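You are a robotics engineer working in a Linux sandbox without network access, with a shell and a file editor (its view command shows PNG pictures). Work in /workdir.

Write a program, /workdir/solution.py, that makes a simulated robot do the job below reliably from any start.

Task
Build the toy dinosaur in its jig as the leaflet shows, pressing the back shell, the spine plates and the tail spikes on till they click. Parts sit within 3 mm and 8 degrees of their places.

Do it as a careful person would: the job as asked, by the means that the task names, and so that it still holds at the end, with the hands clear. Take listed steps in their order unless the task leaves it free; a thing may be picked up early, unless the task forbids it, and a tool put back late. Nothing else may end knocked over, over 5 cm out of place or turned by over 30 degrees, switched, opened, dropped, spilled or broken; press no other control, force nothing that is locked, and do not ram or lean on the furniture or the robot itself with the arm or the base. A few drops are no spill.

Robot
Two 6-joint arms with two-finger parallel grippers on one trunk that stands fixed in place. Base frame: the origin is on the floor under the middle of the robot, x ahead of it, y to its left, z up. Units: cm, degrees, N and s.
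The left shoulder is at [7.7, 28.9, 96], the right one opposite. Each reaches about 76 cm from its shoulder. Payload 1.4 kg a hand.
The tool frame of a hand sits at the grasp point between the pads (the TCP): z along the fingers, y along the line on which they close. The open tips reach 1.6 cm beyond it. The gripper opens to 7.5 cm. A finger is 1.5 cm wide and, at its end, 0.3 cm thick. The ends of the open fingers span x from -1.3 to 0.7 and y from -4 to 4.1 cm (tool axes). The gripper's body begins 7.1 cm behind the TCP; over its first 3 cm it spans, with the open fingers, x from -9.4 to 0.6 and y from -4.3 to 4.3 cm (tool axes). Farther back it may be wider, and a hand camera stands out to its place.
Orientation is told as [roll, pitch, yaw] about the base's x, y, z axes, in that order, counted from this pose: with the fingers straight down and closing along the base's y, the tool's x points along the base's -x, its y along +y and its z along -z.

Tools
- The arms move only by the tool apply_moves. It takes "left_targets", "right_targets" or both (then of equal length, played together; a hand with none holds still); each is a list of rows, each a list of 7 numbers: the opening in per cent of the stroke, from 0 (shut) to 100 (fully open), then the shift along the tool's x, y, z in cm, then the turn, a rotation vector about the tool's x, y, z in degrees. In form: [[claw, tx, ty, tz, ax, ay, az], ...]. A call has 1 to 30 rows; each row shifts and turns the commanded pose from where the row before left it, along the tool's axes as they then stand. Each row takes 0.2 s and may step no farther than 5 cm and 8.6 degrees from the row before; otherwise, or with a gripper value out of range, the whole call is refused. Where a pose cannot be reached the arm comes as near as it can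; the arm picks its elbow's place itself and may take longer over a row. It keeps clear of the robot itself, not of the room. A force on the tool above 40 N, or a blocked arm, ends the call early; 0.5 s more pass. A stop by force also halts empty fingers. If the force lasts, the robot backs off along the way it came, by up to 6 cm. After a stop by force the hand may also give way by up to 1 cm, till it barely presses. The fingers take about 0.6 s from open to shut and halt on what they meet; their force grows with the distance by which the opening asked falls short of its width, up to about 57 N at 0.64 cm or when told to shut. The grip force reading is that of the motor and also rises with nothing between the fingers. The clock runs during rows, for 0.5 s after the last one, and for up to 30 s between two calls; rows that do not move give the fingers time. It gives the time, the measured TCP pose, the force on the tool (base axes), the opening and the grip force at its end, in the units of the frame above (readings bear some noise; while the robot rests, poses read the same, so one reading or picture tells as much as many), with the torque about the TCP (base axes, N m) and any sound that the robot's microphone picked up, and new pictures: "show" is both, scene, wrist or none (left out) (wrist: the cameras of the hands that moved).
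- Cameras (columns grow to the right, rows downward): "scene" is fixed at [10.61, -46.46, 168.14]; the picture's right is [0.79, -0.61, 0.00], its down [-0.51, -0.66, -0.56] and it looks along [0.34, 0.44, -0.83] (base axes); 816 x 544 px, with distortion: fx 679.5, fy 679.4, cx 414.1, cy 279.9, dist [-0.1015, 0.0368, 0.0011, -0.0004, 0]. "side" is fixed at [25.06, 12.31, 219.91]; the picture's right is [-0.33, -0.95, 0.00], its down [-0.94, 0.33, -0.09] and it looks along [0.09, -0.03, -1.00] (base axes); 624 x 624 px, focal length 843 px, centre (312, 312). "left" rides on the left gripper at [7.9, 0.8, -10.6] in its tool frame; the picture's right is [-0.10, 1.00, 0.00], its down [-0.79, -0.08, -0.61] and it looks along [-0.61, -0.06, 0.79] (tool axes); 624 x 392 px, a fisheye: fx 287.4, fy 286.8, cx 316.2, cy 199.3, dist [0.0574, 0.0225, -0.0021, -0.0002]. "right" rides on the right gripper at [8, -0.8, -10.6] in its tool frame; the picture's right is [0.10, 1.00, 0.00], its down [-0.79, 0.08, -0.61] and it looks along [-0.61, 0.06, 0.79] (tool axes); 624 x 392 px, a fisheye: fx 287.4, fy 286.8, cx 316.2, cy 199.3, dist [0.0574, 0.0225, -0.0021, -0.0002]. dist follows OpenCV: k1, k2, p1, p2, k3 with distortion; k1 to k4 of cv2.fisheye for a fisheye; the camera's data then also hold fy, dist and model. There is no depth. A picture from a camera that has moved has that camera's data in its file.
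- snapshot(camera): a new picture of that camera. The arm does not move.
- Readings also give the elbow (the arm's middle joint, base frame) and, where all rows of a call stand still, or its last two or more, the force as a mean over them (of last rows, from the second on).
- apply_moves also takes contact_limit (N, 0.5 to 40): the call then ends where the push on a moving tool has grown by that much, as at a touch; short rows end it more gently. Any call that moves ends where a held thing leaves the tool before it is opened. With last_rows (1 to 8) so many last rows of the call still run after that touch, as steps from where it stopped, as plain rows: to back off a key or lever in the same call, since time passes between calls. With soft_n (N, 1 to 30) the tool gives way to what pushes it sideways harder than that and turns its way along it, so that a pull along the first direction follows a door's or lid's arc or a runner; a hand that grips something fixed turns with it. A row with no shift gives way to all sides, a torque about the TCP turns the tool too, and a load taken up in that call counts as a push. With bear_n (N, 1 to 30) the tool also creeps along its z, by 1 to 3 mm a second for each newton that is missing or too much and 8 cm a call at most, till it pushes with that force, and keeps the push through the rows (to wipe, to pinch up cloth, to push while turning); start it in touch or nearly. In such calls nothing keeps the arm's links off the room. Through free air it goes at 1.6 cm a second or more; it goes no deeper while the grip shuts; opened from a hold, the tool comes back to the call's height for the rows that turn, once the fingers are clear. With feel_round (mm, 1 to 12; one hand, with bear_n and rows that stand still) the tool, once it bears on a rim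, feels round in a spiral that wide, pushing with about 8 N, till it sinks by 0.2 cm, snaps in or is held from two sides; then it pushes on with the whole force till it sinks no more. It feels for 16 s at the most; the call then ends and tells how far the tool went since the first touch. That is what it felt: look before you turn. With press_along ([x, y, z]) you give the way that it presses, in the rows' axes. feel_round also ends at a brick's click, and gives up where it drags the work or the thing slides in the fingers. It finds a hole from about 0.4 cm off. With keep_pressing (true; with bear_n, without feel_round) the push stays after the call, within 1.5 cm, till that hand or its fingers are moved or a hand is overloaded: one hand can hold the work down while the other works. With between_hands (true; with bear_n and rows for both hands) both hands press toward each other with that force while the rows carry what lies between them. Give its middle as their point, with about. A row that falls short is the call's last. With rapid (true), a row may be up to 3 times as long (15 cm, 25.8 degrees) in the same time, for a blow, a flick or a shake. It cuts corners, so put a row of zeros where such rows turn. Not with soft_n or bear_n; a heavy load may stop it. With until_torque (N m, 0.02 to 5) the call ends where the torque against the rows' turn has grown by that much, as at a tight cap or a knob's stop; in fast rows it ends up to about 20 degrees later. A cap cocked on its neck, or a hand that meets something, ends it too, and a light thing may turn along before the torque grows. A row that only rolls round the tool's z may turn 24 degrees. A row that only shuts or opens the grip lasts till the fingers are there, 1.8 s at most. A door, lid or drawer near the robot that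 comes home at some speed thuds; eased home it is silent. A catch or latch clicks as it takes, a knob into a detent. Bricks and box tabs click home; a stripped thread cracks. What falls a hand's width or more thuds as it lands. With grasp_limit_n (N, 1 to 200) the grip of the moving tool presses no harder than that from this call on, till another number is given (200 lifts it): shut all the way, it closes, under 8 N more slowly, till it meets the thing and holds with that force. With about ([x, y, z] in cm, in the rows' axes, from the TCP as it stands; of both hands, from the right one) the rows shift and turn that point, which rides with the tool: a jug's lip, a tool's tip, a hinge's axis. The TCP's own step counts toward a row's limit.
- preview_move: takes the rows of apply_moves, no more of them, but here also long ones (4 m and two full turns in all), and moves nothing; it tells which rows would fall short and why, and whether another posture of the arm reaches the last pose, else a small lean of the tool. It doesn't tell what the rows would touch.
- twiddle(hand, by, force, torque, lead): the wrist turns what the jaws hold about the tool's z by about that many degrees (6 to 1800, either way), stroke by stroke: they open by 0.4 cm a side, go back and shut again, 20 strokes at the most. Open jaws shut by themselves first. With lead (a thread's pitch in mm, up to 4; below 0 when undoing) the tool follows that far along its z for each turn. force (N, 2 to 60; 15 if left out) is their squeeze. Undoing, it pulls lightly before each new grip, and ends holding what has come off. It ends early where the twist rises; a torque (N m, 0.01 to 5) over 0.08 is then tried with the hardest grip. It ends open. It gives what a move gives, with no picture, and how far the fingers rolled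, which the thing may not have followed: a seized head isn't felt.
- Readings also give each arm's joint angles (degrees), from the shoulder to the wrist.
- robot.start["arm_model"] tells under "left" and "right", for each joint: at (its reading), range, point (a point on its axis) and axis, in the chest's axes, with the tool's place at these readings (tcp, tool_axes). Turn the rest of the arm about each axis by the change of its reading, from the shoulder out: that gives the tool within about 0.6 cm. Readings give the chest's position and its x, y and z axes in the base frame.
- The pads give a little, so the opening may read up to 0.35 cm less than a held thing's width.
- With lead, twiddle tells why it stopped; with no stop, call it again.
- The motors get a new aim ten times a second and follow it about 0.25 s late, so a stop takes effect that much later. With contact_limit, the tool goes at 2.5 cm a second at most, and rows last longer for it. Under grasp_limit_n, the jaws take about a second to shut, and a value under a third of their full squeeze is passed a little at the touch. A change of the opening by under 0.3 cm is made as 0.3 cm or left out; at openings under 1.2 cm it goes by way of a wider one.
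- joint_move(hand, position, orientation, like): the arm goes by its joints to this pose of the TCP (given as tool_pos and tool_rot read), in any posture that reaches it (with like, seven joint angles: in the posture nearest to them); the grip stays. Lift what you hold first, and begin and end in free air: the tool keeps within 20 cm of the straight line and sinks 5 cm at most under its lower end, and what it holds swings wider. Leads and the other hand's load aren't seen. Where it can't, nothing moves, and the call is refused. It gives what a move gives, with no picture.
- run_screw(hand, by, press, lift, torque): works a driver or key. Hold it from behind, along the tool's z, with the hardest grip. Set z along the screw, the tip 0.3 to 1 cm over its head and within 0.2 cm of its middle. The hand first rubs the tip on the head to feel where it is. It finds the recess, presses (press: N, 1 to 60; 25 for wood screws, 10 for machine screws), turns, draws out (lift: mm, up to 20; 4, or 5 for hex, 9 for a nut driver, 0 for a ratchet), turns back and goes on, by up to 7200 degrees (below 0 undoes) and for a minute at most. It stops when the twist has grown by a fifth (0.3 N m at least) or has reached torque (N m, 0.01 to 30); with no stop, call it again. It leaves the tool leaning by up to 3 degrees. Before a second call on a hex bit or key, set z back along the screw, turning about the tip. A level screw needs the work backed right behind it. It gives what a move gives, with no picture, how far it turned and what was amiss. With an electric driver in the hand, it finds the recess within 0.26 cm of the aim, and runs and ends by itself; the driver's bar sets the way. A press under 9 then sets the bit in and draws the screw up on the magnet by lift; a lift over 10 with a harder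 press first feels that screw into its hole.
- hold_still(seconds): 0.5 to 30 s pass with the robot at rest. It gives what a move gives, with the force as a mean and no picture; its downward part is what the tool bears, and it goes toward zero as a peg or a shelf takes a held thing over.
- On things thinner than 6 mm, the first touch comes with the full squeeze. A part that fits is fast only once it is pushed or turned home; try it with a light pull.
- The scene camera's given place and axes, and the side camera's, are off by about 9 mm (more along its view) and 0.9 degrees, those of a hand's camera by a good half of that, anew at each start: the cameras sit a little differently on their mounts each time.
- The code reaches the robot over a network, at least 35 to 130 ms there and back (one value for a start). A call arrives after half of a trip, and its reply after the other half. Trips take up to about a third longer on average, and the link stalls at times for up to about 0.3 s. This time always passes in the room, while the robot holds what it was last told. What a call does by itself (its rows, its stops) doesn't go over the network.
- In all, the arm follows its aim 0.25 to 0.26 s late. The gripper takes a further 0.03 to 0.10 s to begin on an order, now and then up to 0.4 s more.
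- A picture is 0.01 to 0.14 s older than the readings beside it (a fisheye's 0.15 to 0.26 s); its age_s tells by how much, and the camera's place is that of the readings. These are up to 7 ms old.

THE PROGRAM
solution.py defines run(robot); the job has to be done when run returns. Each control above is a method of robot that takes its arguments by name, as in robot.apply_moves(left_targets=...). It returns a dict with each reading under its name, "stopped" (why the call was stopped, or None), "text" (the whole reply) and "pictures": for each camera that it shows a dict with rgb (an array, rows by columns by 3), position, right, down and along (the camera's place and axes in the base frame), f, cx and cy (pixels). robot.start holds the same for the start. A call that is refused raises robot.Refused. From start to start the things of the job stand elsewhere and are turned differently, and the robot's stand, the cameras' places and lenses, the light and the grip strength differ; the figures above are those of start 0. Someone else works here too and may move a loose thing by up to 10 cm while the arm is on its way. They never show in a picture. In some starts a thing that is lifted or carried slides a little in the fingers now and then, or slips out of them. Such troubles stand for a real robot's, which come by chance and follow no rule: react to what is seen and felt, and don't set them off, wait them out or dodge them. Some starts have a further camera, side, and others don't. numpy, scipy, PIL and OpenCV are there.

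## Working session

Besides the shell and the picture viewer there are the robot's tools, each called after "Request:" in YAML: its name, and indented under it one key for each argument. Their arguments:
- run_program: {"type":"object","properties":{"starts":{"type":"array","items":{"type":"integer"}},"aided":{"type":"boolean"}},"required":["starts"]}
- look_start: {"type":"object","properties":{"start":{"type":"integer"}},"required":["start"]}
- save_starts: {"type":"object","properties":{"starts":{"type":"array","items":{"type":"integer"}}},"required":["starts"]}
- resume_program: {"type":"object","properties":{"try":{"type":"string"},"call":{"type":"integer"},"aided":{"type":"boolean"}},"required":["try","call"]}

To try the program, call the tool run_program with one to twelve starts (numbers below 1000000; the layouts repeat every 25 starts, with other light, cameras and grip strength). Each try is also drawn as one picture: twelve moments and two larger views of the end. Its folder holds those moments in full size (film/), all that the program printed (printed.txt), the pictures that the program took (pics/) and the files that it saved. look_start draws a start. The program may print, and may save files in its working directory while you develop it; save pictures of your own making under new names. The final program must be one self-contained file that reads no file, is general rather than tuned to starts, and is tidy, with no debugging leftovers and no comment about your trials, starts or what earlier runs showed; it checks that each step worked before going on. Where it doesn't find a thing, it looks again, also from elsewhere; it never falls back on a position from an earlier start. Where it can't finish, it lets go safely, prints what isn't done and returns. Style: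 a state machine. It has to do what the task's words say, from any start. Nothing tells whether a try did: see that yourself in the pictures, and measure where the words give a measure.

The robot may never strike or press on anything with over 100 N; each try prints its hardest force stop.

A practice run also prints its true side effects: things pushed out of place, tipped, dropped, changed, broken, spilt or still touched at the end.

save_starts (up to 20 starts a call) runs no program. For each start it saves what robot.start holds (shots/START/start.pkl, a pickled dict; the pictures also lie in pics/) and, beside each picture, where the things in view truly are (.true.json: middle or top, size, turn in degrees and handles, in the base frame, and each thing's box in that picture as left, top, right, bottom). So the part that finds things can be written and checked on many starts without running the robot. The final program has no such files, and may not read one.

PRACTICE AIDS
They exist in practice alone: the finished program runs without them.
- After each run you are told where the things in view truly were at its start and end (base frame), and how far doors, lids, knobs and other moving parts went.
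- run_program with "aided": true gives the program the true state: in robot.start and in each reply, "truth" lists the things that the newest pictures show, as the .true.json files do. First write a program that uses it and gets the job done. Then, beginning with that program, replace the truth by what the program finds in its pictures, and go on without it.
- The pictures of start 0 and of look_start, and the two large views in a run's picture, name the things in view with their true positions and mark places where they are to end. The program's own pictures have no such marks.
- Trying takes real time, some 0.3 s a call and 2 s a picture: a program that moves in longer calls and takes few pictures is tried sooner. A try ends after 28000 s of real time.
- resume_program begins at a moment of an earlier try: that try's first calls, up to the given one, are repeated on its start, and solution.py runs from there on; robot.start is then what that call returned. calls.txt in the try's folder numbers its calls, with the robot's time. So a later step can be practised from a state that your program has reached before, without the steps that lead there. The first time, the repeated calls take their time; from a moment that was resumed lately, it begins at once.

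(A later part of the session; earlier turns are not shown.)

```bash
cd /workdir && ls -la . src ex dev && wc -l src/*.py && cat build.sh
```

```text
.:
total 148
drwxr-xr-x 10 agent agent  4096 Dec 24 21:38 .
drwxr-xr-x 22 root  root   4096 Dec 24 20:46 ..
-rw-r--r--  1 agent agent  1423 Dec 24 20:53 base0.py
-rw-r--r--  1 agent agent   171 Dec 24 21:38 build.sh
-rw-r--r--  1 agent agent   755 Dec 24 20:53 cam.py
drwxr-xr-x  2 agent agent  4096 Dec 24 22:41 dev
drwxr-xr-x  2 agent agent  4096 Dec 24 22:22 ex
-rw-r--r--  1 agent agent  2053 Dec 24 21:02 ex_common.py
-rw-r--r--  1 agent agent  1964 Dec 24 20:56 kin0.py
-rw-r--r--  1 agent agent   826 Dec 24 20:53 lay.py
-rw-r--r--  1 agent agent   155 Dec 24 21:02 mkex.sh
-rw-r--r--  1 agent agent   433 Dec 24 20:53 mont.py
drwxr-xr-x  2 agent agent  4096 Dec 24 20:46 pics
drwxr-xr-x 30 agent agent  4096 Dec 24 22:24 runs
drwxr-xr-x 27 agent agent  4096 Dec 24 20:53 shots
-rw-r--r--  1 agent agent 58540 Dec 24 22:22 solution.py
drwxr-xr-x  2 agent agent  4096 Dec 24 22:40 src
drwxr-xr-x  3 agent agent  4096 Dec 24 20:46 start0
-rw-r--r--  1 agent agent  1531 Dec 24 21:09 und.py
drwxr-xr-x  2 agent agent  4096 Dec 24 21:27 v
-rw-r--r--  1 agent agent   414 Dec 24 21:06 vw.py

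dev:
total 105136
drwxr-xr-x  2 agent agent     4096 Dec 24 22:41 .
drwxr-xr-x 10 agent agent     4096 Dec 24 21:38 ..
-rw-r--r--  1 agent agent     1009 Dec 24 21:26 P_back.pkl
-rw-r--r--  1 agent agent      813 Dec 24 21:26 P_belly.pkl
-rw-r--r--  1 agent agent     1118 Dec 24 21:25 P_head.pkl
-rw-r--r--  1 agent agent      816 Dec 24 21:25 P_leg.pkl
-rw-r--r--  1 agent agent      284 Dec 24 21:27 P_spike.pkl
-rw-r--r--  1 agent agent     1200 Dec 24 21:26 P_tail.pkl
-rw-r--r--  1 agent agent      668 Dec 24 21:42 an1.py
-rw-r--r--  1 agent agent     1040 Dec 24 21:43 an2.py
-rw-r--r--  1 agent agent      831 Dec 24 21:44 an3.py
-rw-r--r--  1 agent agent     1392 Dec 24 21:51 an4.py
-rw-r--r--  1 agent agent      739 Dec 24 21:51 an5.py
-rw-r--r--  1 agent agent     5252 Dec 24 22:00 ba.py
-rw-r--r--  1 agent agent    81657 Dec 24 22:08 beam.pkl
-rw-r--r--  1 agent agent      849 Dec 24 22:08 beam.py
-rw-r--r--  1 agent agent     1484 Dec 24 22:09 beam2.py
-rw-r--r--  1 agent agent      885 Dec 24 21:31 c_plot.py
-rw-r--r--  1 agent agent      854 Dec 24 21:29 c_samples.py
-rw-r--r--  1 agent agent     1338 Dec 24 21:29 c_samples2.py
-rw-r--r--  1 agent agent   308534 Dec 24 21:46 cal1.pkl
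-rw-r--r--  1 agent agent      723 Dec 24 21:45 cal1.py
-rw-r--r--  1 agent agent     2091 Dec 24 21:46 cal2.py
-rw-r--r--  1 agent agent      484 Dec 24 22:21 dbg1.py
-rw-r--r--  1 agent agent     1073 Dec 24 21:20 finger1.pkl
-rw-r--r--  1 agent agent      464 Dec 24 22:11 leaf.py
-rw-r--r--  1 agent agent      434 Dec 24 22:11 leaf2.py
-rw-r--r--  1 agent agent      437 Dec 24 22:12 leaf3.py
-rw-r--r--  1 agent agent      711 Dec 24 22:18 leaf4.py
-rw-r--r--  1 agent agent     1542 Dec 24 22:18 leaf5.py
-rw-r--r--  1 agent agent 54105530 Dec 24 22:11 leafviews.pkl
-rw-r--r--  1 agent agent     1443 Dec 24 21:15 lib.py
-rw-r--r--  1 agent agent     3754 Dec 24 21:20 m_finger.py
-rw-r--r--  1 agent agent     6339 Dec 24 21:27 m_parts.py
-rw-r--r--  1 agent agent     2560 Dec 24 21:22 m_static.py
-rw-r--r--  1 agent agent      169 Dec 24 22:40 mkscenes.py
-rw-r--r--  1 agent agent      951 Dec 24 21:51 plot.py
-rw-r--r--  1 agent agent     1279 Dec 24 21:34 reach1.py
-rw-r--r--  1 agent agent      224 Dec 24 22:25 rep.py
-rw-r--r--  1 agent agent     1118 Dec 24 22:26 room1.py
-rw-r--r--  1 agent agent      696 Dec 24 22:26 room2.py
-rw-r--r--  1 agent agent      966 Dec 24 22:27 room3.py
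-rw-r--r--  1 agent agent 31468968 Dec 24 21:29 samples.pkl
-rw-r--r--  1 agent agent 21405518 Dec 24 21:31 samples2.pkl
-rw-r--r--  1 agent agent     2283 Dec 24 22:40 scene25.pkl
-rw-r--r--  1 agent agent     2283 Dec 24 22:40 scene26.pkl
-rw-r--r--  1 agent agent     2283 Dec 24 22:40 scene27.pkl
-rw-r--r--  1 agent agent     2283 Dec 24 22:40 scene28.pkl
-rw-r--r--  1 agent agent     2283 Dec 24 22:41 scene29.pkl
-rw-r--r--  1 agent agent     2283 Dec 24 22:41 scene30.pkl
-rw-r--r--  1 agent agent     2283 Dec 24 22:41 scene31.pkl
-rw-r--r--  1 agent agent     2119 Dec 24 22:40 scene32.pkl
-rw-r--r--  1 agent agent     2283 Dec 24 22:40 scene33.pkl
-rw-r--r--  1 agent agent     2283 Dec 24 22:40 scene34.pkl
-rw-r--r--  1 agent agent     2283 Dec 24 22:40 scene37.pkl
-rw-r--r--  1 agent agent     2283 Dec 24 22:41 scene38.pkl
-rw-r--r--  1 agent agent     2283 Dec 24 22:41 scene45.pkl
-rw-r--r--  1 agent agent     2283 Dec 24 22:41 scene46.pkl
-rw-r--r--  1 agent agent     2283 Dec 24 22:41 scene47.pkl
-rw-r--r--  1 agent agent     4827 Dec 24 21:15 static1.pkl
-rw-r--r--  1 agent agent    14485 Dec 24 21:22 static2.pkl
-rw-r--r--  1 agent agent      182 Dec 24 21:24 statics.py
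-rw-r--r--  1 agent agent     1241 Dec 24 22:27 surv.py
-rw-r--r--  1 agent agent     1087 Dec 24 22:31 t_find.py
-rw-r--r--  1 agent agent      830 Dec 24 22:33 t_find2.py
-rw-r--r--  1 agent agent      330 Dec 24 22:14 t_jig.py
-rw-r--r--  1 agent agent      290 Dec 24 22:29 t_leaf.py
-rw-r--r--  1 agent agent     2335 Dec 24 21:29 truth.py

ex:
total 44
drwxr-xr-x  2 agent agent 4096 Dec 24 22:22 .
drwxr-xr-x 10 agent agent 4096 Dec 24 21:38 ..
-rw-r--r--  1 agent agent 1129 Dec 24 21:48 a0.py
-rw-r--r--  1 agent agent 2625 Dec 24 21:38 e1.py
-rw-r--r--  1 agent agent  491 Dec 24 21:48 e2.py
-rw-r--r--  1 agent agent 1812 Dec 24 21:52 e3.py
-rw-r--r--  1 agent agent 2736 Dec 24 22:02 e4.py
-rw-r--r--  1 agent agent  984 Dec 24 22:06 e5.py
-rw-r--r--  1 agent agent 1567 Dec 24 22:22 e6.py
-rw-r--r--  1 agent agent 2689 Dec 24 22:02 t0.py
-rw-r--r--  1 agent agent 1802 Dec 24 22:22 zlog.py

src:
total 108
drwxr-xr-x  2 agent agent  4096 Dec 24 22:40 .
drwxr-xr-x 10 agent agent  4096 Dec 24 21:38 ..
-rw-r--r--  1 agent agent  7882 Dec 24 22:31 a_geometry.py
-rw-r--r--  1 agent agent  2090 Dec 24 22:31 b0_paints.py
-rw-r--r--  1 agent agent 11032 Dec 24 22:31 b1_models.py
-rw-r--r--  1 agent agent  2098 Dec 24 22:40 b2_leaflet.py
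-rw-r--r--  1 agent agent 13549 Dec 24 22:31 c_fitting.py
-rw-r--r--  1 agent agent  4700 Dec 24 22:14 d_kinematics.py
-rw-r--r--  1 agent agent 10951 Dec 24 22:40 e_arm.py
-rw-r--r--  1 agent agent  7281 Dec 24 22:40 f_routes.py
-rw-r--r--  1 agent agent  7042 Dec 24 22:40 g_scene.py
-rw-r--r--  1 agent agent  7388 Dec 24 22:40 h_finding.py
-rw-r--r--  1 agent agent  8516 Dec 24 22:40 i_planning.py
  195 src/a_geometry.py
   47 src/b0_paints.py
  216 src/b1_models.py
   43 src/b2_leaflet.py
  265 src/c_fitting.py
   88 src/d_kinematics.py
  225 src/e_arm.py
  134 src/f_routes.py
  134 src/g_scene.py
  122 src/h_finding.py
  151 src/i_planning.py
 1620 total
cd /workdir; cat src/*.py > solution.py; [ -n "$1" ] && cat "$@" >> solution.py; python3 -c "import ast;ast.parse(open('/workdir/solution.py').read())"; wc -l solution.py
```

```bash
cd /workdir && cat src/a_geometry.py src/b0_paints.py src/b1_models.py src/b2_leaflet.py
```

```text
"""Builds the toy dinosaur in its jig.

Units are cm, degrees, N and s; poses are 4 x 4 matrices. The "world" frame is
the base frame, pinned to the jig and its table as they are first seen.
"""
import functools
import itertools

import cv2
import numpy as np
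from scipy import ndimage
from scipy.spatial import ConvexHull


# ---------------------------------------------------------------- geometry

X, Y, Z = np.eye(3)
DOWN = np.diag([-1.0, 1, -1, 1])


def unit(v):
    v = np.asarray(v, float)
    return v / np.maximum(np.linalg.norm(v, axis=-1, keepdims=True), 1e-12)


def length(v):
    return float(np.linalg.norm(v))


def rotation(vector):
    """The matrix of a rotation vector given in degrees."""
    return cv2.Rodrigues(np.radians(np.asarray(vector, float)))[0]


def rotation_vector(rot):
    """The rotation vector of a matrix, in degrees."""
    axis = np.array([rot[2, 1] - rot[1, 2], rot[0, 2] - rot[2, 0], rot[1, 0] - rot[0, 1]]) / 2
    sine, cosine = length(axis), (np.trace(rot) - 1) / 2
    if sine < 1e-4 and cosine < 0:
        return np.degrees(cv2.Rodrigues(np.ascontiguousarray(rot))[0].ravel())
    return axis * np.degrees(np.arctan2(sine, cosine)) / max(sine, 1e-12)


def pose(position=(0, 0, 0), rot=None):
    out = np.eye(4)
    out[:3, 3] = position
    if rot is not None:
        out[:3, :3] = rot
    return out


def turned(vector):
    return pose(rot=rotation(vector))


def inverse(frame):
    return np.linalg.inv(frame)


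def carry(frame, points):
    """The points moved by a frame, or by each of several frames."""
    shift = frame[:3, 3] if frame.ndim == 2 else frame[:, None, :3, 3]
    return np.asarray(points, float) @ frame[..., :3, :3].swapaxes(-1, -2) + shift


def shifted(frame, shift):
    return pose(shift) @ frame


def twisted(frame, twist, pivot):
    """The frame shifted by twist[:3] and turned by twist[3:] about a world point."""
    rot = rotation(twist[3:])
    return pose(pivot + twist[:3] + rot @ (frame[:3, 3] - pivot), rot @ frame[:3, :3])


def twist_between(start, end, point=(0, 0, 0)):
    """Shift of a point riding on the frame, and turn, from start to end in world axes."""
    return np.r_[carry(end, point) - carry(start, point),
                 rotation_vector(end[:3, :3] @ start[:3, :3].T)]


def blend(start, end, share):
    return twisted(start, twist_between(start, end) * share, start[:3, 3])


def angle_between(a, b):
    return float(np.degrees(np.arccos(np.clip(unit(a) @ unit(b), -1, 1))))


def turn_onto(a, b):
    """The least turn that lays one direction onto another."""
    axis = np.cross(a, b)
    return angle_between(a, b) * unit(axis if length(axis) > 1e-9 else np.cross(a, (0.6, 0.8, 0)))


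def heading(vector):
    return float(np.degrees(np.arctan2(vector[1], vector[0])))


def stiffness(shift, turn, axes=None):
    """The weight matrix of a pose known to these spreads (cm, degrees) along given axes."""
    spread = np.r_[np.broadcast_to(shift, 3), np.broadcast_to(turn, 3)]
    basis = np.kron(np.eye(2), np.eye(3) if axes is None else axes)
    return basis @ np.diag(spread ** -2.0) @ basis.T


class Shape:
    """A union of painted convex pieces. Rims are outlines of faces that border on a hollow."""

    def __init__(self, pieces, rims=()):
        vertices, planes, edges, sides, paints = [], [], [], [], []
        for points, paint in pieces:
            hull = ConvexHull(points)
            first = sum(map(len, vertices))
            face, corner = np.nonzero(hull.neighbors > np.arange(len(hull.simplices))[:, None])
            normals = hull.equations[np.c_[face, hull.neighbors[face, corner]], :3]
            bent = (normals[:, 0] * normals[:, 1]).sum(1) < 1 - 1e-9
            ends = hull.simplices[face[:, None], (corner[:, None] + [1, 2]) % 3]
            edges.append(ends[bent] + first)
            sides.append(normals[bent])
            paints.append(np.full(bent.sum(), paint))
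            planes.append(np.unique(hull.equations.round(6), axis=0))
            vertices.append(np.asarray(points, float))
        self.paints = np.array([paint for _, paint in pieces])
        self.centres = np.array([(v.min(0) + v.max(0)) / 2 for v in vertices])
        self.radii = np.array([np.linalg.norm(v - c, axis=1).max()
                               for v, c in zip(vertices, self.centres)])
        most = max(map(len, planes))
        self.planes = np.array([np.resize(p, (most, 4)) for p in planes], np.float32)
        self.corners, self.breaks = np.vstack(vertices), np.cumsum([len(v) for v in vertices[:-1]], dtype=int)
        self.bounds = np.array([self.corners.min(0), self.corners.max(0)])
        self.centre = self.bounds.mean(0)
        self.radius = np.linalg.norm(self.corners - self.centre, axis=1).max()
        solid_edges = sum(map(len, edges))
        for line, normal in rims:
            line = np.asarray(line, float)
            index = np.arange(len(line) - 1) + sum(map(len, vertices))
            away = unit(np.cross(np.diff(line, axis=0), normal))
            edges.append(np.c_[index, index + 1])
            sides.append(np.stack([np.broadcast_to(normal, away.shape), away], 1))
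            paints.append(np.full(len(index), pieces[0][1]))
            vertices.append(line)
        self.vertices, self.edges = np.vstack(vertices), np.vstack(edges)
        self.sides, self.edge_paints = np.vstack(sides), np.concatenate(paints)
        self.is_rim = np.arange(len(self.edges)) >= solid_edges

    def skin(self):
        """Points along the edges, a few millimetres apart."""
        points = np.vstack([np.linspace(a, b, int(length(b - a) / 0.4) + 2)
                            for a, b in self.vertices[self.edges[~self.is_rim]]])
        points = points[np.argsort(-np.linalg.norm(points - self.centre, axis=1))]
        return points[np.unique((points * 12 / np.sqrt(8 * self.radius)).round(), axis=0, return_index=True)[1]]

    def first_hit(self, eye, rays):
        """Distance to, and paint of, what each unit ray from the eye meets first."""
        depth, paint = np.full(len(rays), np.inf), np.full(len(rays), -1)
        to_centre = self.centres - eye
        ahead = rays @ to_centre.T
        spare = (to_centre ** 2).sum(1) - self.radii ** 2
        ray, piece = np.nonzero((spare < 0) | (ahead > 0) & (ahead ** 2 > spare))
        if len(ray):
            height = (self.planes[..., :3] @ eye + self.planes[..., 3]).astype(np.float32)[piece]
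            slope = (self.planes[piece, :, :3] @ rays[ray, :, None].astype(np.float32))[..., 0]
            cross = -height / np.where(slope == 0, 1e-9, slope)
            enter = np.where(slope < 0, cross, -np.inf).max(1)
            leave = np.where(slope >= 0, cross, np.inf).min(1)
            hit = np.nonzero((enter < leave) & (enter > 0))[0]
            hit = hit[np.argsort(-enter[hit])]
            depth[ray[hit]], paint[ray[hit]] = enter[hit], self.paints[piece[hit]]
        return depth, paint

    def clearance(self, points, limit):
        """A lower bound of each point's distance from the shape, cut off at the limit."""
        out = np.full(len(points), float(limit))
        apart = ((points[:, None] - self.centres) ** 2).sum(2)
        point, piece = np.nonzero(apart < (self.radii + limit) ** 2)
        if len(point):
            planes = self.planes[piece]
            height = (planes[..., :3] @ points[point, :, None].astype(np.float32))[..., 0]
            np.minimum.at(out, point, (height + planes[..., 3]).max(1))
        return out


class Body:
    """A shape at a pose. Fitting moves it about its pivot, held by its prior."""

    def __init__(self, shape, frame, name=""):
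        self.shape, self.pose, self.name = shape, frame, name
        self.pivot = shape.centre
        self.prior = None

    @property
    def centre(self):
        return carry(self.pose, self.shape.centre)


# ---------------------------------------------------------------- colours

MAT, BLUE, WHITE, GREEN, TEAL, CREAM, YELLOW, ORANGE, RED, DARK, GLARE = range(11)
# Per paint, the corners of the region of log(red / green), log(blue / green) that it shows in any light.
PAINT_REGIONS = [
    [(0.15, -0.17), (0.21, -0.22), (0.23, -0.3), (0.17, -0.26)], [(-0.18, 0.23), (-0.15, 0.13), (-0.05, 0.08)],
    [(-0.03, 0.03), (0.05, -0.08), (0, -0.05)], [(-0.2, -0.17), (-0.55, -0.42), (-0.75, -0.75), (-0.11, -0.42)],
    [(-0.2, -0.02), (-0.8, -0.11), (-0.8, -0.17), (-0.22, -0.13)], [(-0.01, -0.12), (0.05, -0.5), (0.16, -0.47)],
    [(0.11, -0.5), (0.15, -0.5), (0.19, -1.45), (0.13, -1.45)], [(0.32, -0.26), (0.48, -0.42), (0.6, -1), (0.48, -0.8)],
    [(0.35, -0.02), (1.15, -0.04), (1.15, -0.16)], [(-0.04, 0.06), (0.05, -0.06), (0, 0)]]
MAT_CHROMA = np.array([0.2, -0.24])


def chroma(rgb):
    logs = np.log(np.maximum(rgb, 0) + 10.0)
    return logs[..., ::2] - logs[..., 1:2]


def chroma_cells(values):
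    return np.clip(np.asarray(values) * 100 + 150.5, 0, 300).astype(np.int32)


def make_paint_table():
    table = []
    for corners in PAINT_REGIONS:
        outside = cv2.fillConvexPoly(np.ones((301, 301), np.uint8), cv2.convexHull(chroma_cells(corners)), 0)
        table.append(np.exp(-0.5 * (ndimage.distance_transform_edt(outside.T) / 4.5) ** 2))
    return np.array(table, np.float32)


PAINT_TABLE = make_paint_table()
LIKELIEST_PAINT = np.where(PAINT_TABLE.max(0) > 0.1, PAINT_TABLE.argmax(0), -1).astype(np.int8)


def glare(rgb):
    """How nearly colours are burnt out, as white and cream can be, from 0 to 1."""
    return np.clip((np.minimum(rgb[..., 0], rgb[..., 1]) - 228) / 14, 0, 1) * (rgb[..., 2] > 190)


def paint_match(rgb, paint):
    """How well colours suit a paint, from 0 to 1."""
    cells = chroma_cells(chroma(rgb))
    match = PAINT_TABLE[paint, cells[..., 0], cells[..., 1]]
    match = np.maximum(match, glare(rgb) * ((paint == WHITE) | (paint == CREAM)))
    return np.where(paint == DARK, match * np.clip((135 - rgb.mean(-1)) / 40, 0, 1), match)


# ---------------------------------------------------------------- shapes

def box(x0, x1, y0, y1, z0, z1):
    return np.array(list(itertools.product((x0, x1), (y0, y1), (z0, z1))), float)


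def loft(rings, paint):
    return [(np.vstack(pair), paint) for pair in zip(rings, rings[1:])]


def circle(centre, radius, corners=12):
    """A level circle that runs clockwise, as the rim of a hole does."""
    angle = -np.linspace(0, 2 * np.pi, corners + 1)
    return np.asarray(centre, float) + radius * np.c_[np.cos(angle), np.sin(angle), 0 * angle]


def rectangle(x0, x1, y0, y1, z):
    return np.array([(x0, y0, z), (x1, y0, z), (x1, y1, z), (x0, y1, z), (x0, y0, z)], float)


# Per level z of a finger: its back edge (x) and its inner and outer face (y).
FINGER_LEVELS = [(1.63, -0.42, 0, 0.36), (0.9, -1.05, 0, 0.47), (0.2, -1.62, 0, 0.58), (-0.52, -2.1, 0, 0.69),
                 (-2.33, -3.87, 0.14, 1.43), (-3.25, -4.7, 0.22, 1.8), (-4.15, -5.95, 0.3, 2.17),
                 (-5.9, -9.4, 0.45, 2.7)]
FINGERS = [Shape(loft([box(back, 0.42, side * inner, side * outer, z, z)[::2]
                       for z, back, inner, outer in FINGER_LEVELS], DARK)) for side in (1, -1)]
PALM = Shape([(box(-9.4, 0.6, -4.4, 4.4, -11, -6.9), DARK), (box(-9, 0.8, -6.4, 6.4, -7, -5.6), DARK)])


def gripper(tool, width):
    return [Body(FINGERS[0], tool @ pose(Y * width / 2), "finger"),
            Body(FINGERS[1], tool @ pose(-Y * width / 2), "finger"), Body(PALM, tool, "palm")]


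def oval(a, b, power=2.0, corners=16):
    """A superellipse with these half axes, as rows of two coordinates."""
    angle = np.linspace(0, 2 * np.pi, corners, endpoint=False)
    ring = np.c_[np.cos(angle), np.sin(angle)].round(9)
    return np.sign(ring) * np.abs(ring) ** (2 / power) * [a, b]


def section(x, half_width, bottom, top, power=2.0, corners=16):
    ring = oval(half_width, (top - bottom) / 2, power, corners) + [0, (top + bottom) / 2]
    return np.insert(ring, 0, x, axis=1)


def level(z, half_depth, half_width, power=2.0, corners=16, x=0.0, y=0.0):
    return np.insert(oval(half_depth, half_width, power, corners) + [x, y], 2, z, axis=1)


def stud(height, neck, reach, flange, thickness):
    """A flanged stud that stands out along -x."""
    return [(np.vstack([section(x, radius, height - radius, height + radius) for x in ends]), GREEN)
            for radius, ends in ((neck, (0.05, -reach)), (flange, (-reach, -reach - thickness)))]


def boss(x, z, paint):
    return np.vstack([level(h, 0.93, 0.48, 2.9, 12, x) for h in (z, z - 1.2)]), paint


def slot(x, z):
    return rectangle(x - 0.43, x + 0.43, -0.18, 0.18, z)[::-1], Z


def mirrored(points):
    return [np.asarray(points, float) * [x, y, 1] for x in (1, -1) for y in (1, -1)]


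def flat(points, z=0.0):
    return np.insert(np.asarray(points, float), 2, z, axis=1)


def make_bench():
    """Jig, mat and racks. The origin lies on the mat under the cradle; the head end is +y."""
    jig = [(box(-2.6, 2.6, -6.87, 6.87, 1, 3.8), WHITE), (box(-5.44, 5.44, -19.46, 15.96, 0, 1), BLUE),
           (box(-4.71, -3.3, 10.22, 14.23, 1, 1.01), WHITE), (box(-4.71, -3.3, -18.02, -14.01, 1, 1.01), WHITE)]
    jig_rims = [(rectangle(-2.6, 2.6, -6.87, 6.87, 3.8), Z)]
    for half, y0, y1 in ((1.65, 11.04, 13.51), (2.19, -17.99, -14.33)):
        jig.append((box(-half, half, y0, y1, 1, 4.2), WHITE))
        jig += [(box(side * half, side * (half - 0.35), y0, y1, 4.2, 4.69), WHITE) for side in (1, -1)]
        top = rectangle(0.35 - half, half - 0.35, y0, y1, 4.2)
        jig_rims += [(top[:2], Z), (top[2:4], Z)]
    racks = [(3.5, 11.98, -42.75, -23.77), (-3, 0, -40.75, -24.76)]
    rack_rims = [(rectangle(*rack, 1.2), Z) for rack in racks]
    rack_rims += [(circle((-1.5, -38.76 + 4 * k, 1.2), 0.26), Z) for k in range(4)]
    mat = [(box(*MAT_EDGES, TABLE_Z, 0), MAT), (box(-17.04, -15.61, -45.78, -36.77, 0, 0.01), WHITE)]
    return [Body(Shape(jig, jig_rims), np.eye(4), "jig"), Body(Shape(mat), np.eye(4), "mat"),
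            Body(Shape([(box(*rack, 0, 1.2), WHITE) for rack in racks], rack_rims), np.eye(4), "racks")]


def make_leaflet(leeway=(0, 0, 0)):
    """The leaflet on its stand, swollen by a leeway. The origin is the middle of its lower edge."""
    corners = np.vstack([box(0, 20, -21, 21, 0, 0.5), box(15, 15.5, -21, 21, 26.5, 26.5)])
    return Shape([(np.vstack([corners + shift for shift in mirrored(leeway)]), WHITE)])


def make_belly():
    """The origin is the middle of the top face; x runs along the shell."""
    stations = [(4.37, 2.71, 2.6), (5.22, 2.6, 2.42), (5.98, 2.25, 2.24), (6.54, 1.79, 1.87), (6.8, 1.24, 1.38)]
    notch = 0.88

    def wall(x, width, depth, z):
        return x, width * (1 - (z / depth) ** 3.8) ** (1 / 3.8), -z

    keel = [wall(*s, notch + (s[2] - notch) * share) for s in stations for share in (0, 0.3, 0.6, 0.85, 0.97)]
    edge = [(3.61, 2.71, 2.6)] + stations
    corner = [wall(*s, z) for s in edge for z in (0, notch)] + [*box(3.61, 6.8, 0.51, 0.51, -notch, 0)[::1]]
    pieces = [np.vstack(mirrored(keel)), box(-2.79, 2.79, -2.7, 2.7, -notch, 0), *mirrored(corner)]
    middle = [(2.11, 0), (2.11, 2.34), (2.79, 2.34), (2.79, 2.7), (0, 2.7)]
    end = [(3.61, 2.34), (4.39, 2.34), (4.39, 1.09), (6.44, 1.09), (6.44, 0.51), (6.8, 0.51),
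           *[s[:2] for s in edge[::-1]], (3.61, 2.34)]
    rims = [(line[::way], Z) for face in (middle, end) for line, way in zip(mirrored(flat(face)), (1, -1, -1, 1))]
    rims += [(circle(centre, 0.23), Z) for centre in mirrored((*PEG, 0))]
    return Shape([(piece, CREAM) for piece in pieces], rims)


def make_back():
    """The origin is the middle of the face that meets the belly."""
    plan = np.vstack(mirrored(flat([(0.675, 1), (0.778, 0.957), (0.937, 0.718), (0.985, 0.533), (1, 0.4)])))
    rings = [plan * [a, b, 0] + Z * z for z, a, b in ((0, 6.79, 2.68), (0.78, 6.8, 2.66), (1.56, 6.53, 2.52),
                                                      (2.27, 5.93, 2.0), (3.05, 4.12, 1.3), (3.5, 2.13, 0.43))]
    pegs = [(np.vstack([level(z, 0.2, 0.2, 2, 8, x, y) for z in (0.1, -0.6)]), TEAL)
            for x, y, _ in mirrored((*PEG, 0))]
    return Shape(loft(rings[:4], TEAL) + [(np.vstack(rings[3:]), TEAL)] + pegs
                 + [boss(*s, TEAL) for s in BACK_SLOTS], [slot(*s) for s in BACK_SLOTS])


def make_leg():
    """The origin lies under the flat inner face; x points to the toes."""
    rings = [level(z, a, b, 2.6, 20, a) for z, a, b in (
        (0, 0.96, 1.14), (0.1, 0.98, 1.18), (1.39, 0.77, 0.89), (2.33, 0.8, 0.97), (3.56, 0.885, 1.29),
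        (4.67, 0.885, 1.29), (5.35, 0.705, 0.98), (5.7, 0.39, 0.4))]
    return Shape([(np.vstack(rings[a:b]), GREEN) for a, b in ((0, 3), (2, 4), (3, 6), (5, 8))]
                 + stud(4.35, 0.35, 0.54, 0.62, 0.21))


def make_head():
    """The origin lies under the face that carries the stud; x points to the snout."""
    rings = [section(*s, 2.83, 20) for s in (
        (0, 1.19, 0, 2.58), (2.08, 1.0, 0.32, 2.42), (3.63, 0.865, 0.38, 2.12), (4.89, 1.07, 0, 2.24),
        (6.41, 0.915, 0.05, 1.75), (7.48, 0.63, 0.15, 1.27), (7.81, 0.24, 0.44, 0.97))]
    return Shape([(np.vstack(rings[a:b]), GREEN) for a, b in ((0, 2), (1, 3), (2, 4), (3, 5), (4, 7))]
                 + stud(1.05, 0.45, 0.52, 0.775, 0.2) + [boss(*NECK_SLOT, GREEN)], [slot(*NECK_SLOT)])


def make_tail():
    """The origin lies under the face that carries the stud; x points to the club."""
    rings = [section(*s, 20) for s in (
        (0, 1.185, 0, 2.59, 2.85), (3.23, 1.005, 0.03, 2.14, 2.85), (6.21, 0.825, 0.04, 1.57, 2.85),
        (7.27, 1.595, 0, 1.45, 4.8), (11.22, 1.595, 0, 1.47, 4.8), (12.07, 0.7, 0.37, 1.13, 4.8),
        (12.19, 0.25, 0.51, 0.93, 4.8))]
    return Shape([(np.vstack(rings[a:b]), GREEN) for a, b in ((0, 3), (2, 4), (3, 7))]
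                 + stud(1.05, 0.45, 0.52, 0.775, 0.2) + [boss(*s, GREEN) for s in TAIL_SLOTS],
                 [slot(*s) for s in TAIL_SLOTS] + [(circle(hole, 0.225), Z) for hole in CLUB_HOLES])


def make_plate(half_width, height, paint):
    """The origin is the middle of the shoulder over the tab; x runs along the plate."""
    edge = [(0.7, 0.15, 0), (half_width, 0.15, 0.466 * height), (0.16, 0.15, height)]
    face = [(0.64, 0.25, 0.06), (half_width - 0.08, 0.25, 0.466 * height), (0.11, 0.25, height - 0.08)]
    return Shape([(np.vstack(mirrored(edge + face)), paint), (box(-0.4, 0.4, -0.15, 0.15, -0.7, 0.1), paint)])


def make_spike():
    """The origin is the middle of the shoulder over the pin."""
    body = np.vstack([level(z, r, r) for z, r in ((0, 0.6), (0.9, 0.6), (2.58, 0.15))])
    return Shape([(body, CREAM), (np.vstack([level(z, 0.2, 0.2, 2, 8) for z in (0.1, -0.63)]), CREAM)])


TABLE_Z = -0.8
MAT_EDGES = (-17.46, 15.42, -47.21, 38.73)
TABLE_EDGES = (-21, 45, -66, 54)
WALL = Body(Shape([(box(-70, 70, -80, -66, -5, 80), WHITE)]), np.eye(4), "wall")
TRAY = Body(Shape([(box(5.5, 50, 46.5, 110, 30, 48), DARK)]), np.eye(4), "tray")
PEG = (1.3, 1.6)
BACK_SLOTS = [(4.8, 3.12), (2.4, 3.52), (0, 3.62), (-2.4, 3.52), (-4.8, 3.12)]
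NECK_SLOT = (1.71, 2.68)
TAIL_SLOTS = [(1.61, 2.6), (4.3, 2.14)]
CLUB_HOLES = [(x, y, 1.41) for x in (8.11, 10.51) for y in (0.9, -0.9)]
SHAPES = {"belly": make_belly(), "back": make_back(), "leg": make_leg(), "head": make_head(),
          "tail": make_tail(), "spike": make_spike(), "small plate": make_plate(0.94, 1.89, YELLOW),
          "medium plate": make_plate(1.05, 2.45, ORANGE), "large plate": make_plate(1.1, 2.96, RED)}
COUNTS = {"belly": 1, "back": 1, "leg": 4, "head": 1, "tail": 1, "spike": 4,
          "small plate": 4, "medium plate": 3, "large plate": 1}
PLATES = [kind for kind in SHAPES if "plate" in kind]
# The directions, in a part's own axes, that can point down while it lies loose.
RESTS = {"belly": [-Z, Z], "back": [-Z, (0, 0.74, 0.67), (0, -0.74, 0.67)],
         "leg": [-Z, (1, 0, 0.04), (-0.45, 0.89, -0.03), (-0.45, -0.89, -0.03), (0, 1, -0.03), (0, -1, -0.03),
                 (-0.98, 0, -0.2)],
         "head": [-Z, (0.03, 1, 0), (0.03, -1, 0), (0.19, 0, 0.98)],
         "tail": [-Z, (-0.05, 1, 0), (-0.05, -1, 0), (0.13, 0, 0.99)],
         "spike": [X, (0.966, 0, 0.258)], **{kind: [Y] for kind in PLATES}}


def twins(kind):
    """The turns of a part about its own z that leave it looking the same."""
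    return [turned(Z * angle) for angle in ((0,) if kind in ("leg", "head", "tail") else (0, 180))]


def mismatch(kind, frame, other):
    """By how many cm and degrees two poses of a part differ."""
    turn = min(length(twist_between(frame @ twin, other)[3:]) for twin in twins(kind))
    return (length(twist_between(frame, other, SHAPES[kind].centre)[:3]),
            angle_between(frame[:3, 2], other[:3, 2]) if kind == "spike" else turn)


class Part(Body):
    """A piece of the toy. It lies loose, is held, or sits in a site."""

    def __init__(self, kind, frame):
        super().__init__(SHAPES[kind], frame, kind)
        self.paint = self.shape.paints[0]
        self.site = None
        self.lies_flat = False


# ---------------------------------------------------------------- what the leaflet shows

class Site:
    """A place for a part: on the bench, or on the part that sits in another site.

    The part first meets it when it is depth above its seat. It comes down
    standing off by aside along its own x till it is near that height.
    """

    def __init__(self, name, kind, host, position, yaw=0, depth=0.7, clicks=False, aside=0.0):
        self.name, self.kind, self.host = name, kind, host
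        self.local = pose(position, rotation(Z * yaw))
        self.depth, self.clicks, self.aside = depth, clicks, aside
        self.part, self.done = None, False

    @property
    def pose(self):
        if self.host is None:
            return self.local
        return (self.host.pose if self.host.part is None else self.host.part.pose) @ self.local


def make_steps():
    """The leaflet's steps, each a list of sites that may be filled in any order."""
    small, medium, large = PLATES
    belly = Site("belly shell", "belly", None, (0, 0, 5.87), 90, 1.6)
    legs = [Site("leg", "leg", belly, (x, 2.78 * side, -4.87), 90 * side, 1.15, aside=0.5)
            for x in (3.2, -3.2) for side in (1, -1)]
    head = Site("head", "head", belly, (6.87, 0, -1.67), 0, 1.4, aside=0.4)
    tail = Site("tail", "tail", belly, (-6.87, 0, -1.67), 180, 1.4, aside=0.4)
    back = Site("back shell", "back", belly, (0, 0, 0), 0, 0.6, True)
    ridge = [Site(kind + " on the back", kind, back, (x, 0, z), clicks=True)
             for (x, z), kind in zip(BACK_SLOTS, (small, medium, large, medium, small))]
    ends = [Site(f"{kind} on the {host.name}", kind, host, (x, 0, z), clicks=True)
            for (x, z), kind, host in zip([NECK_SLOT, *TAIL_SLOTS], (small, medium, small), (head, tail, tail))]
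    spikes = [Site("tail spike", "spike", tail, hole, depth=0.63, clicks=True) for hole in CLUB_HOLES]
    return [[belly], legs, [head, tail], [back], ridge, ends, spikes]


def make_rack_slots():
    return [Site("rack", None, None, (x, -25.76 - 5 * k, 1.2), 90) for x in (5, 10.5) for k in range(4)]
```

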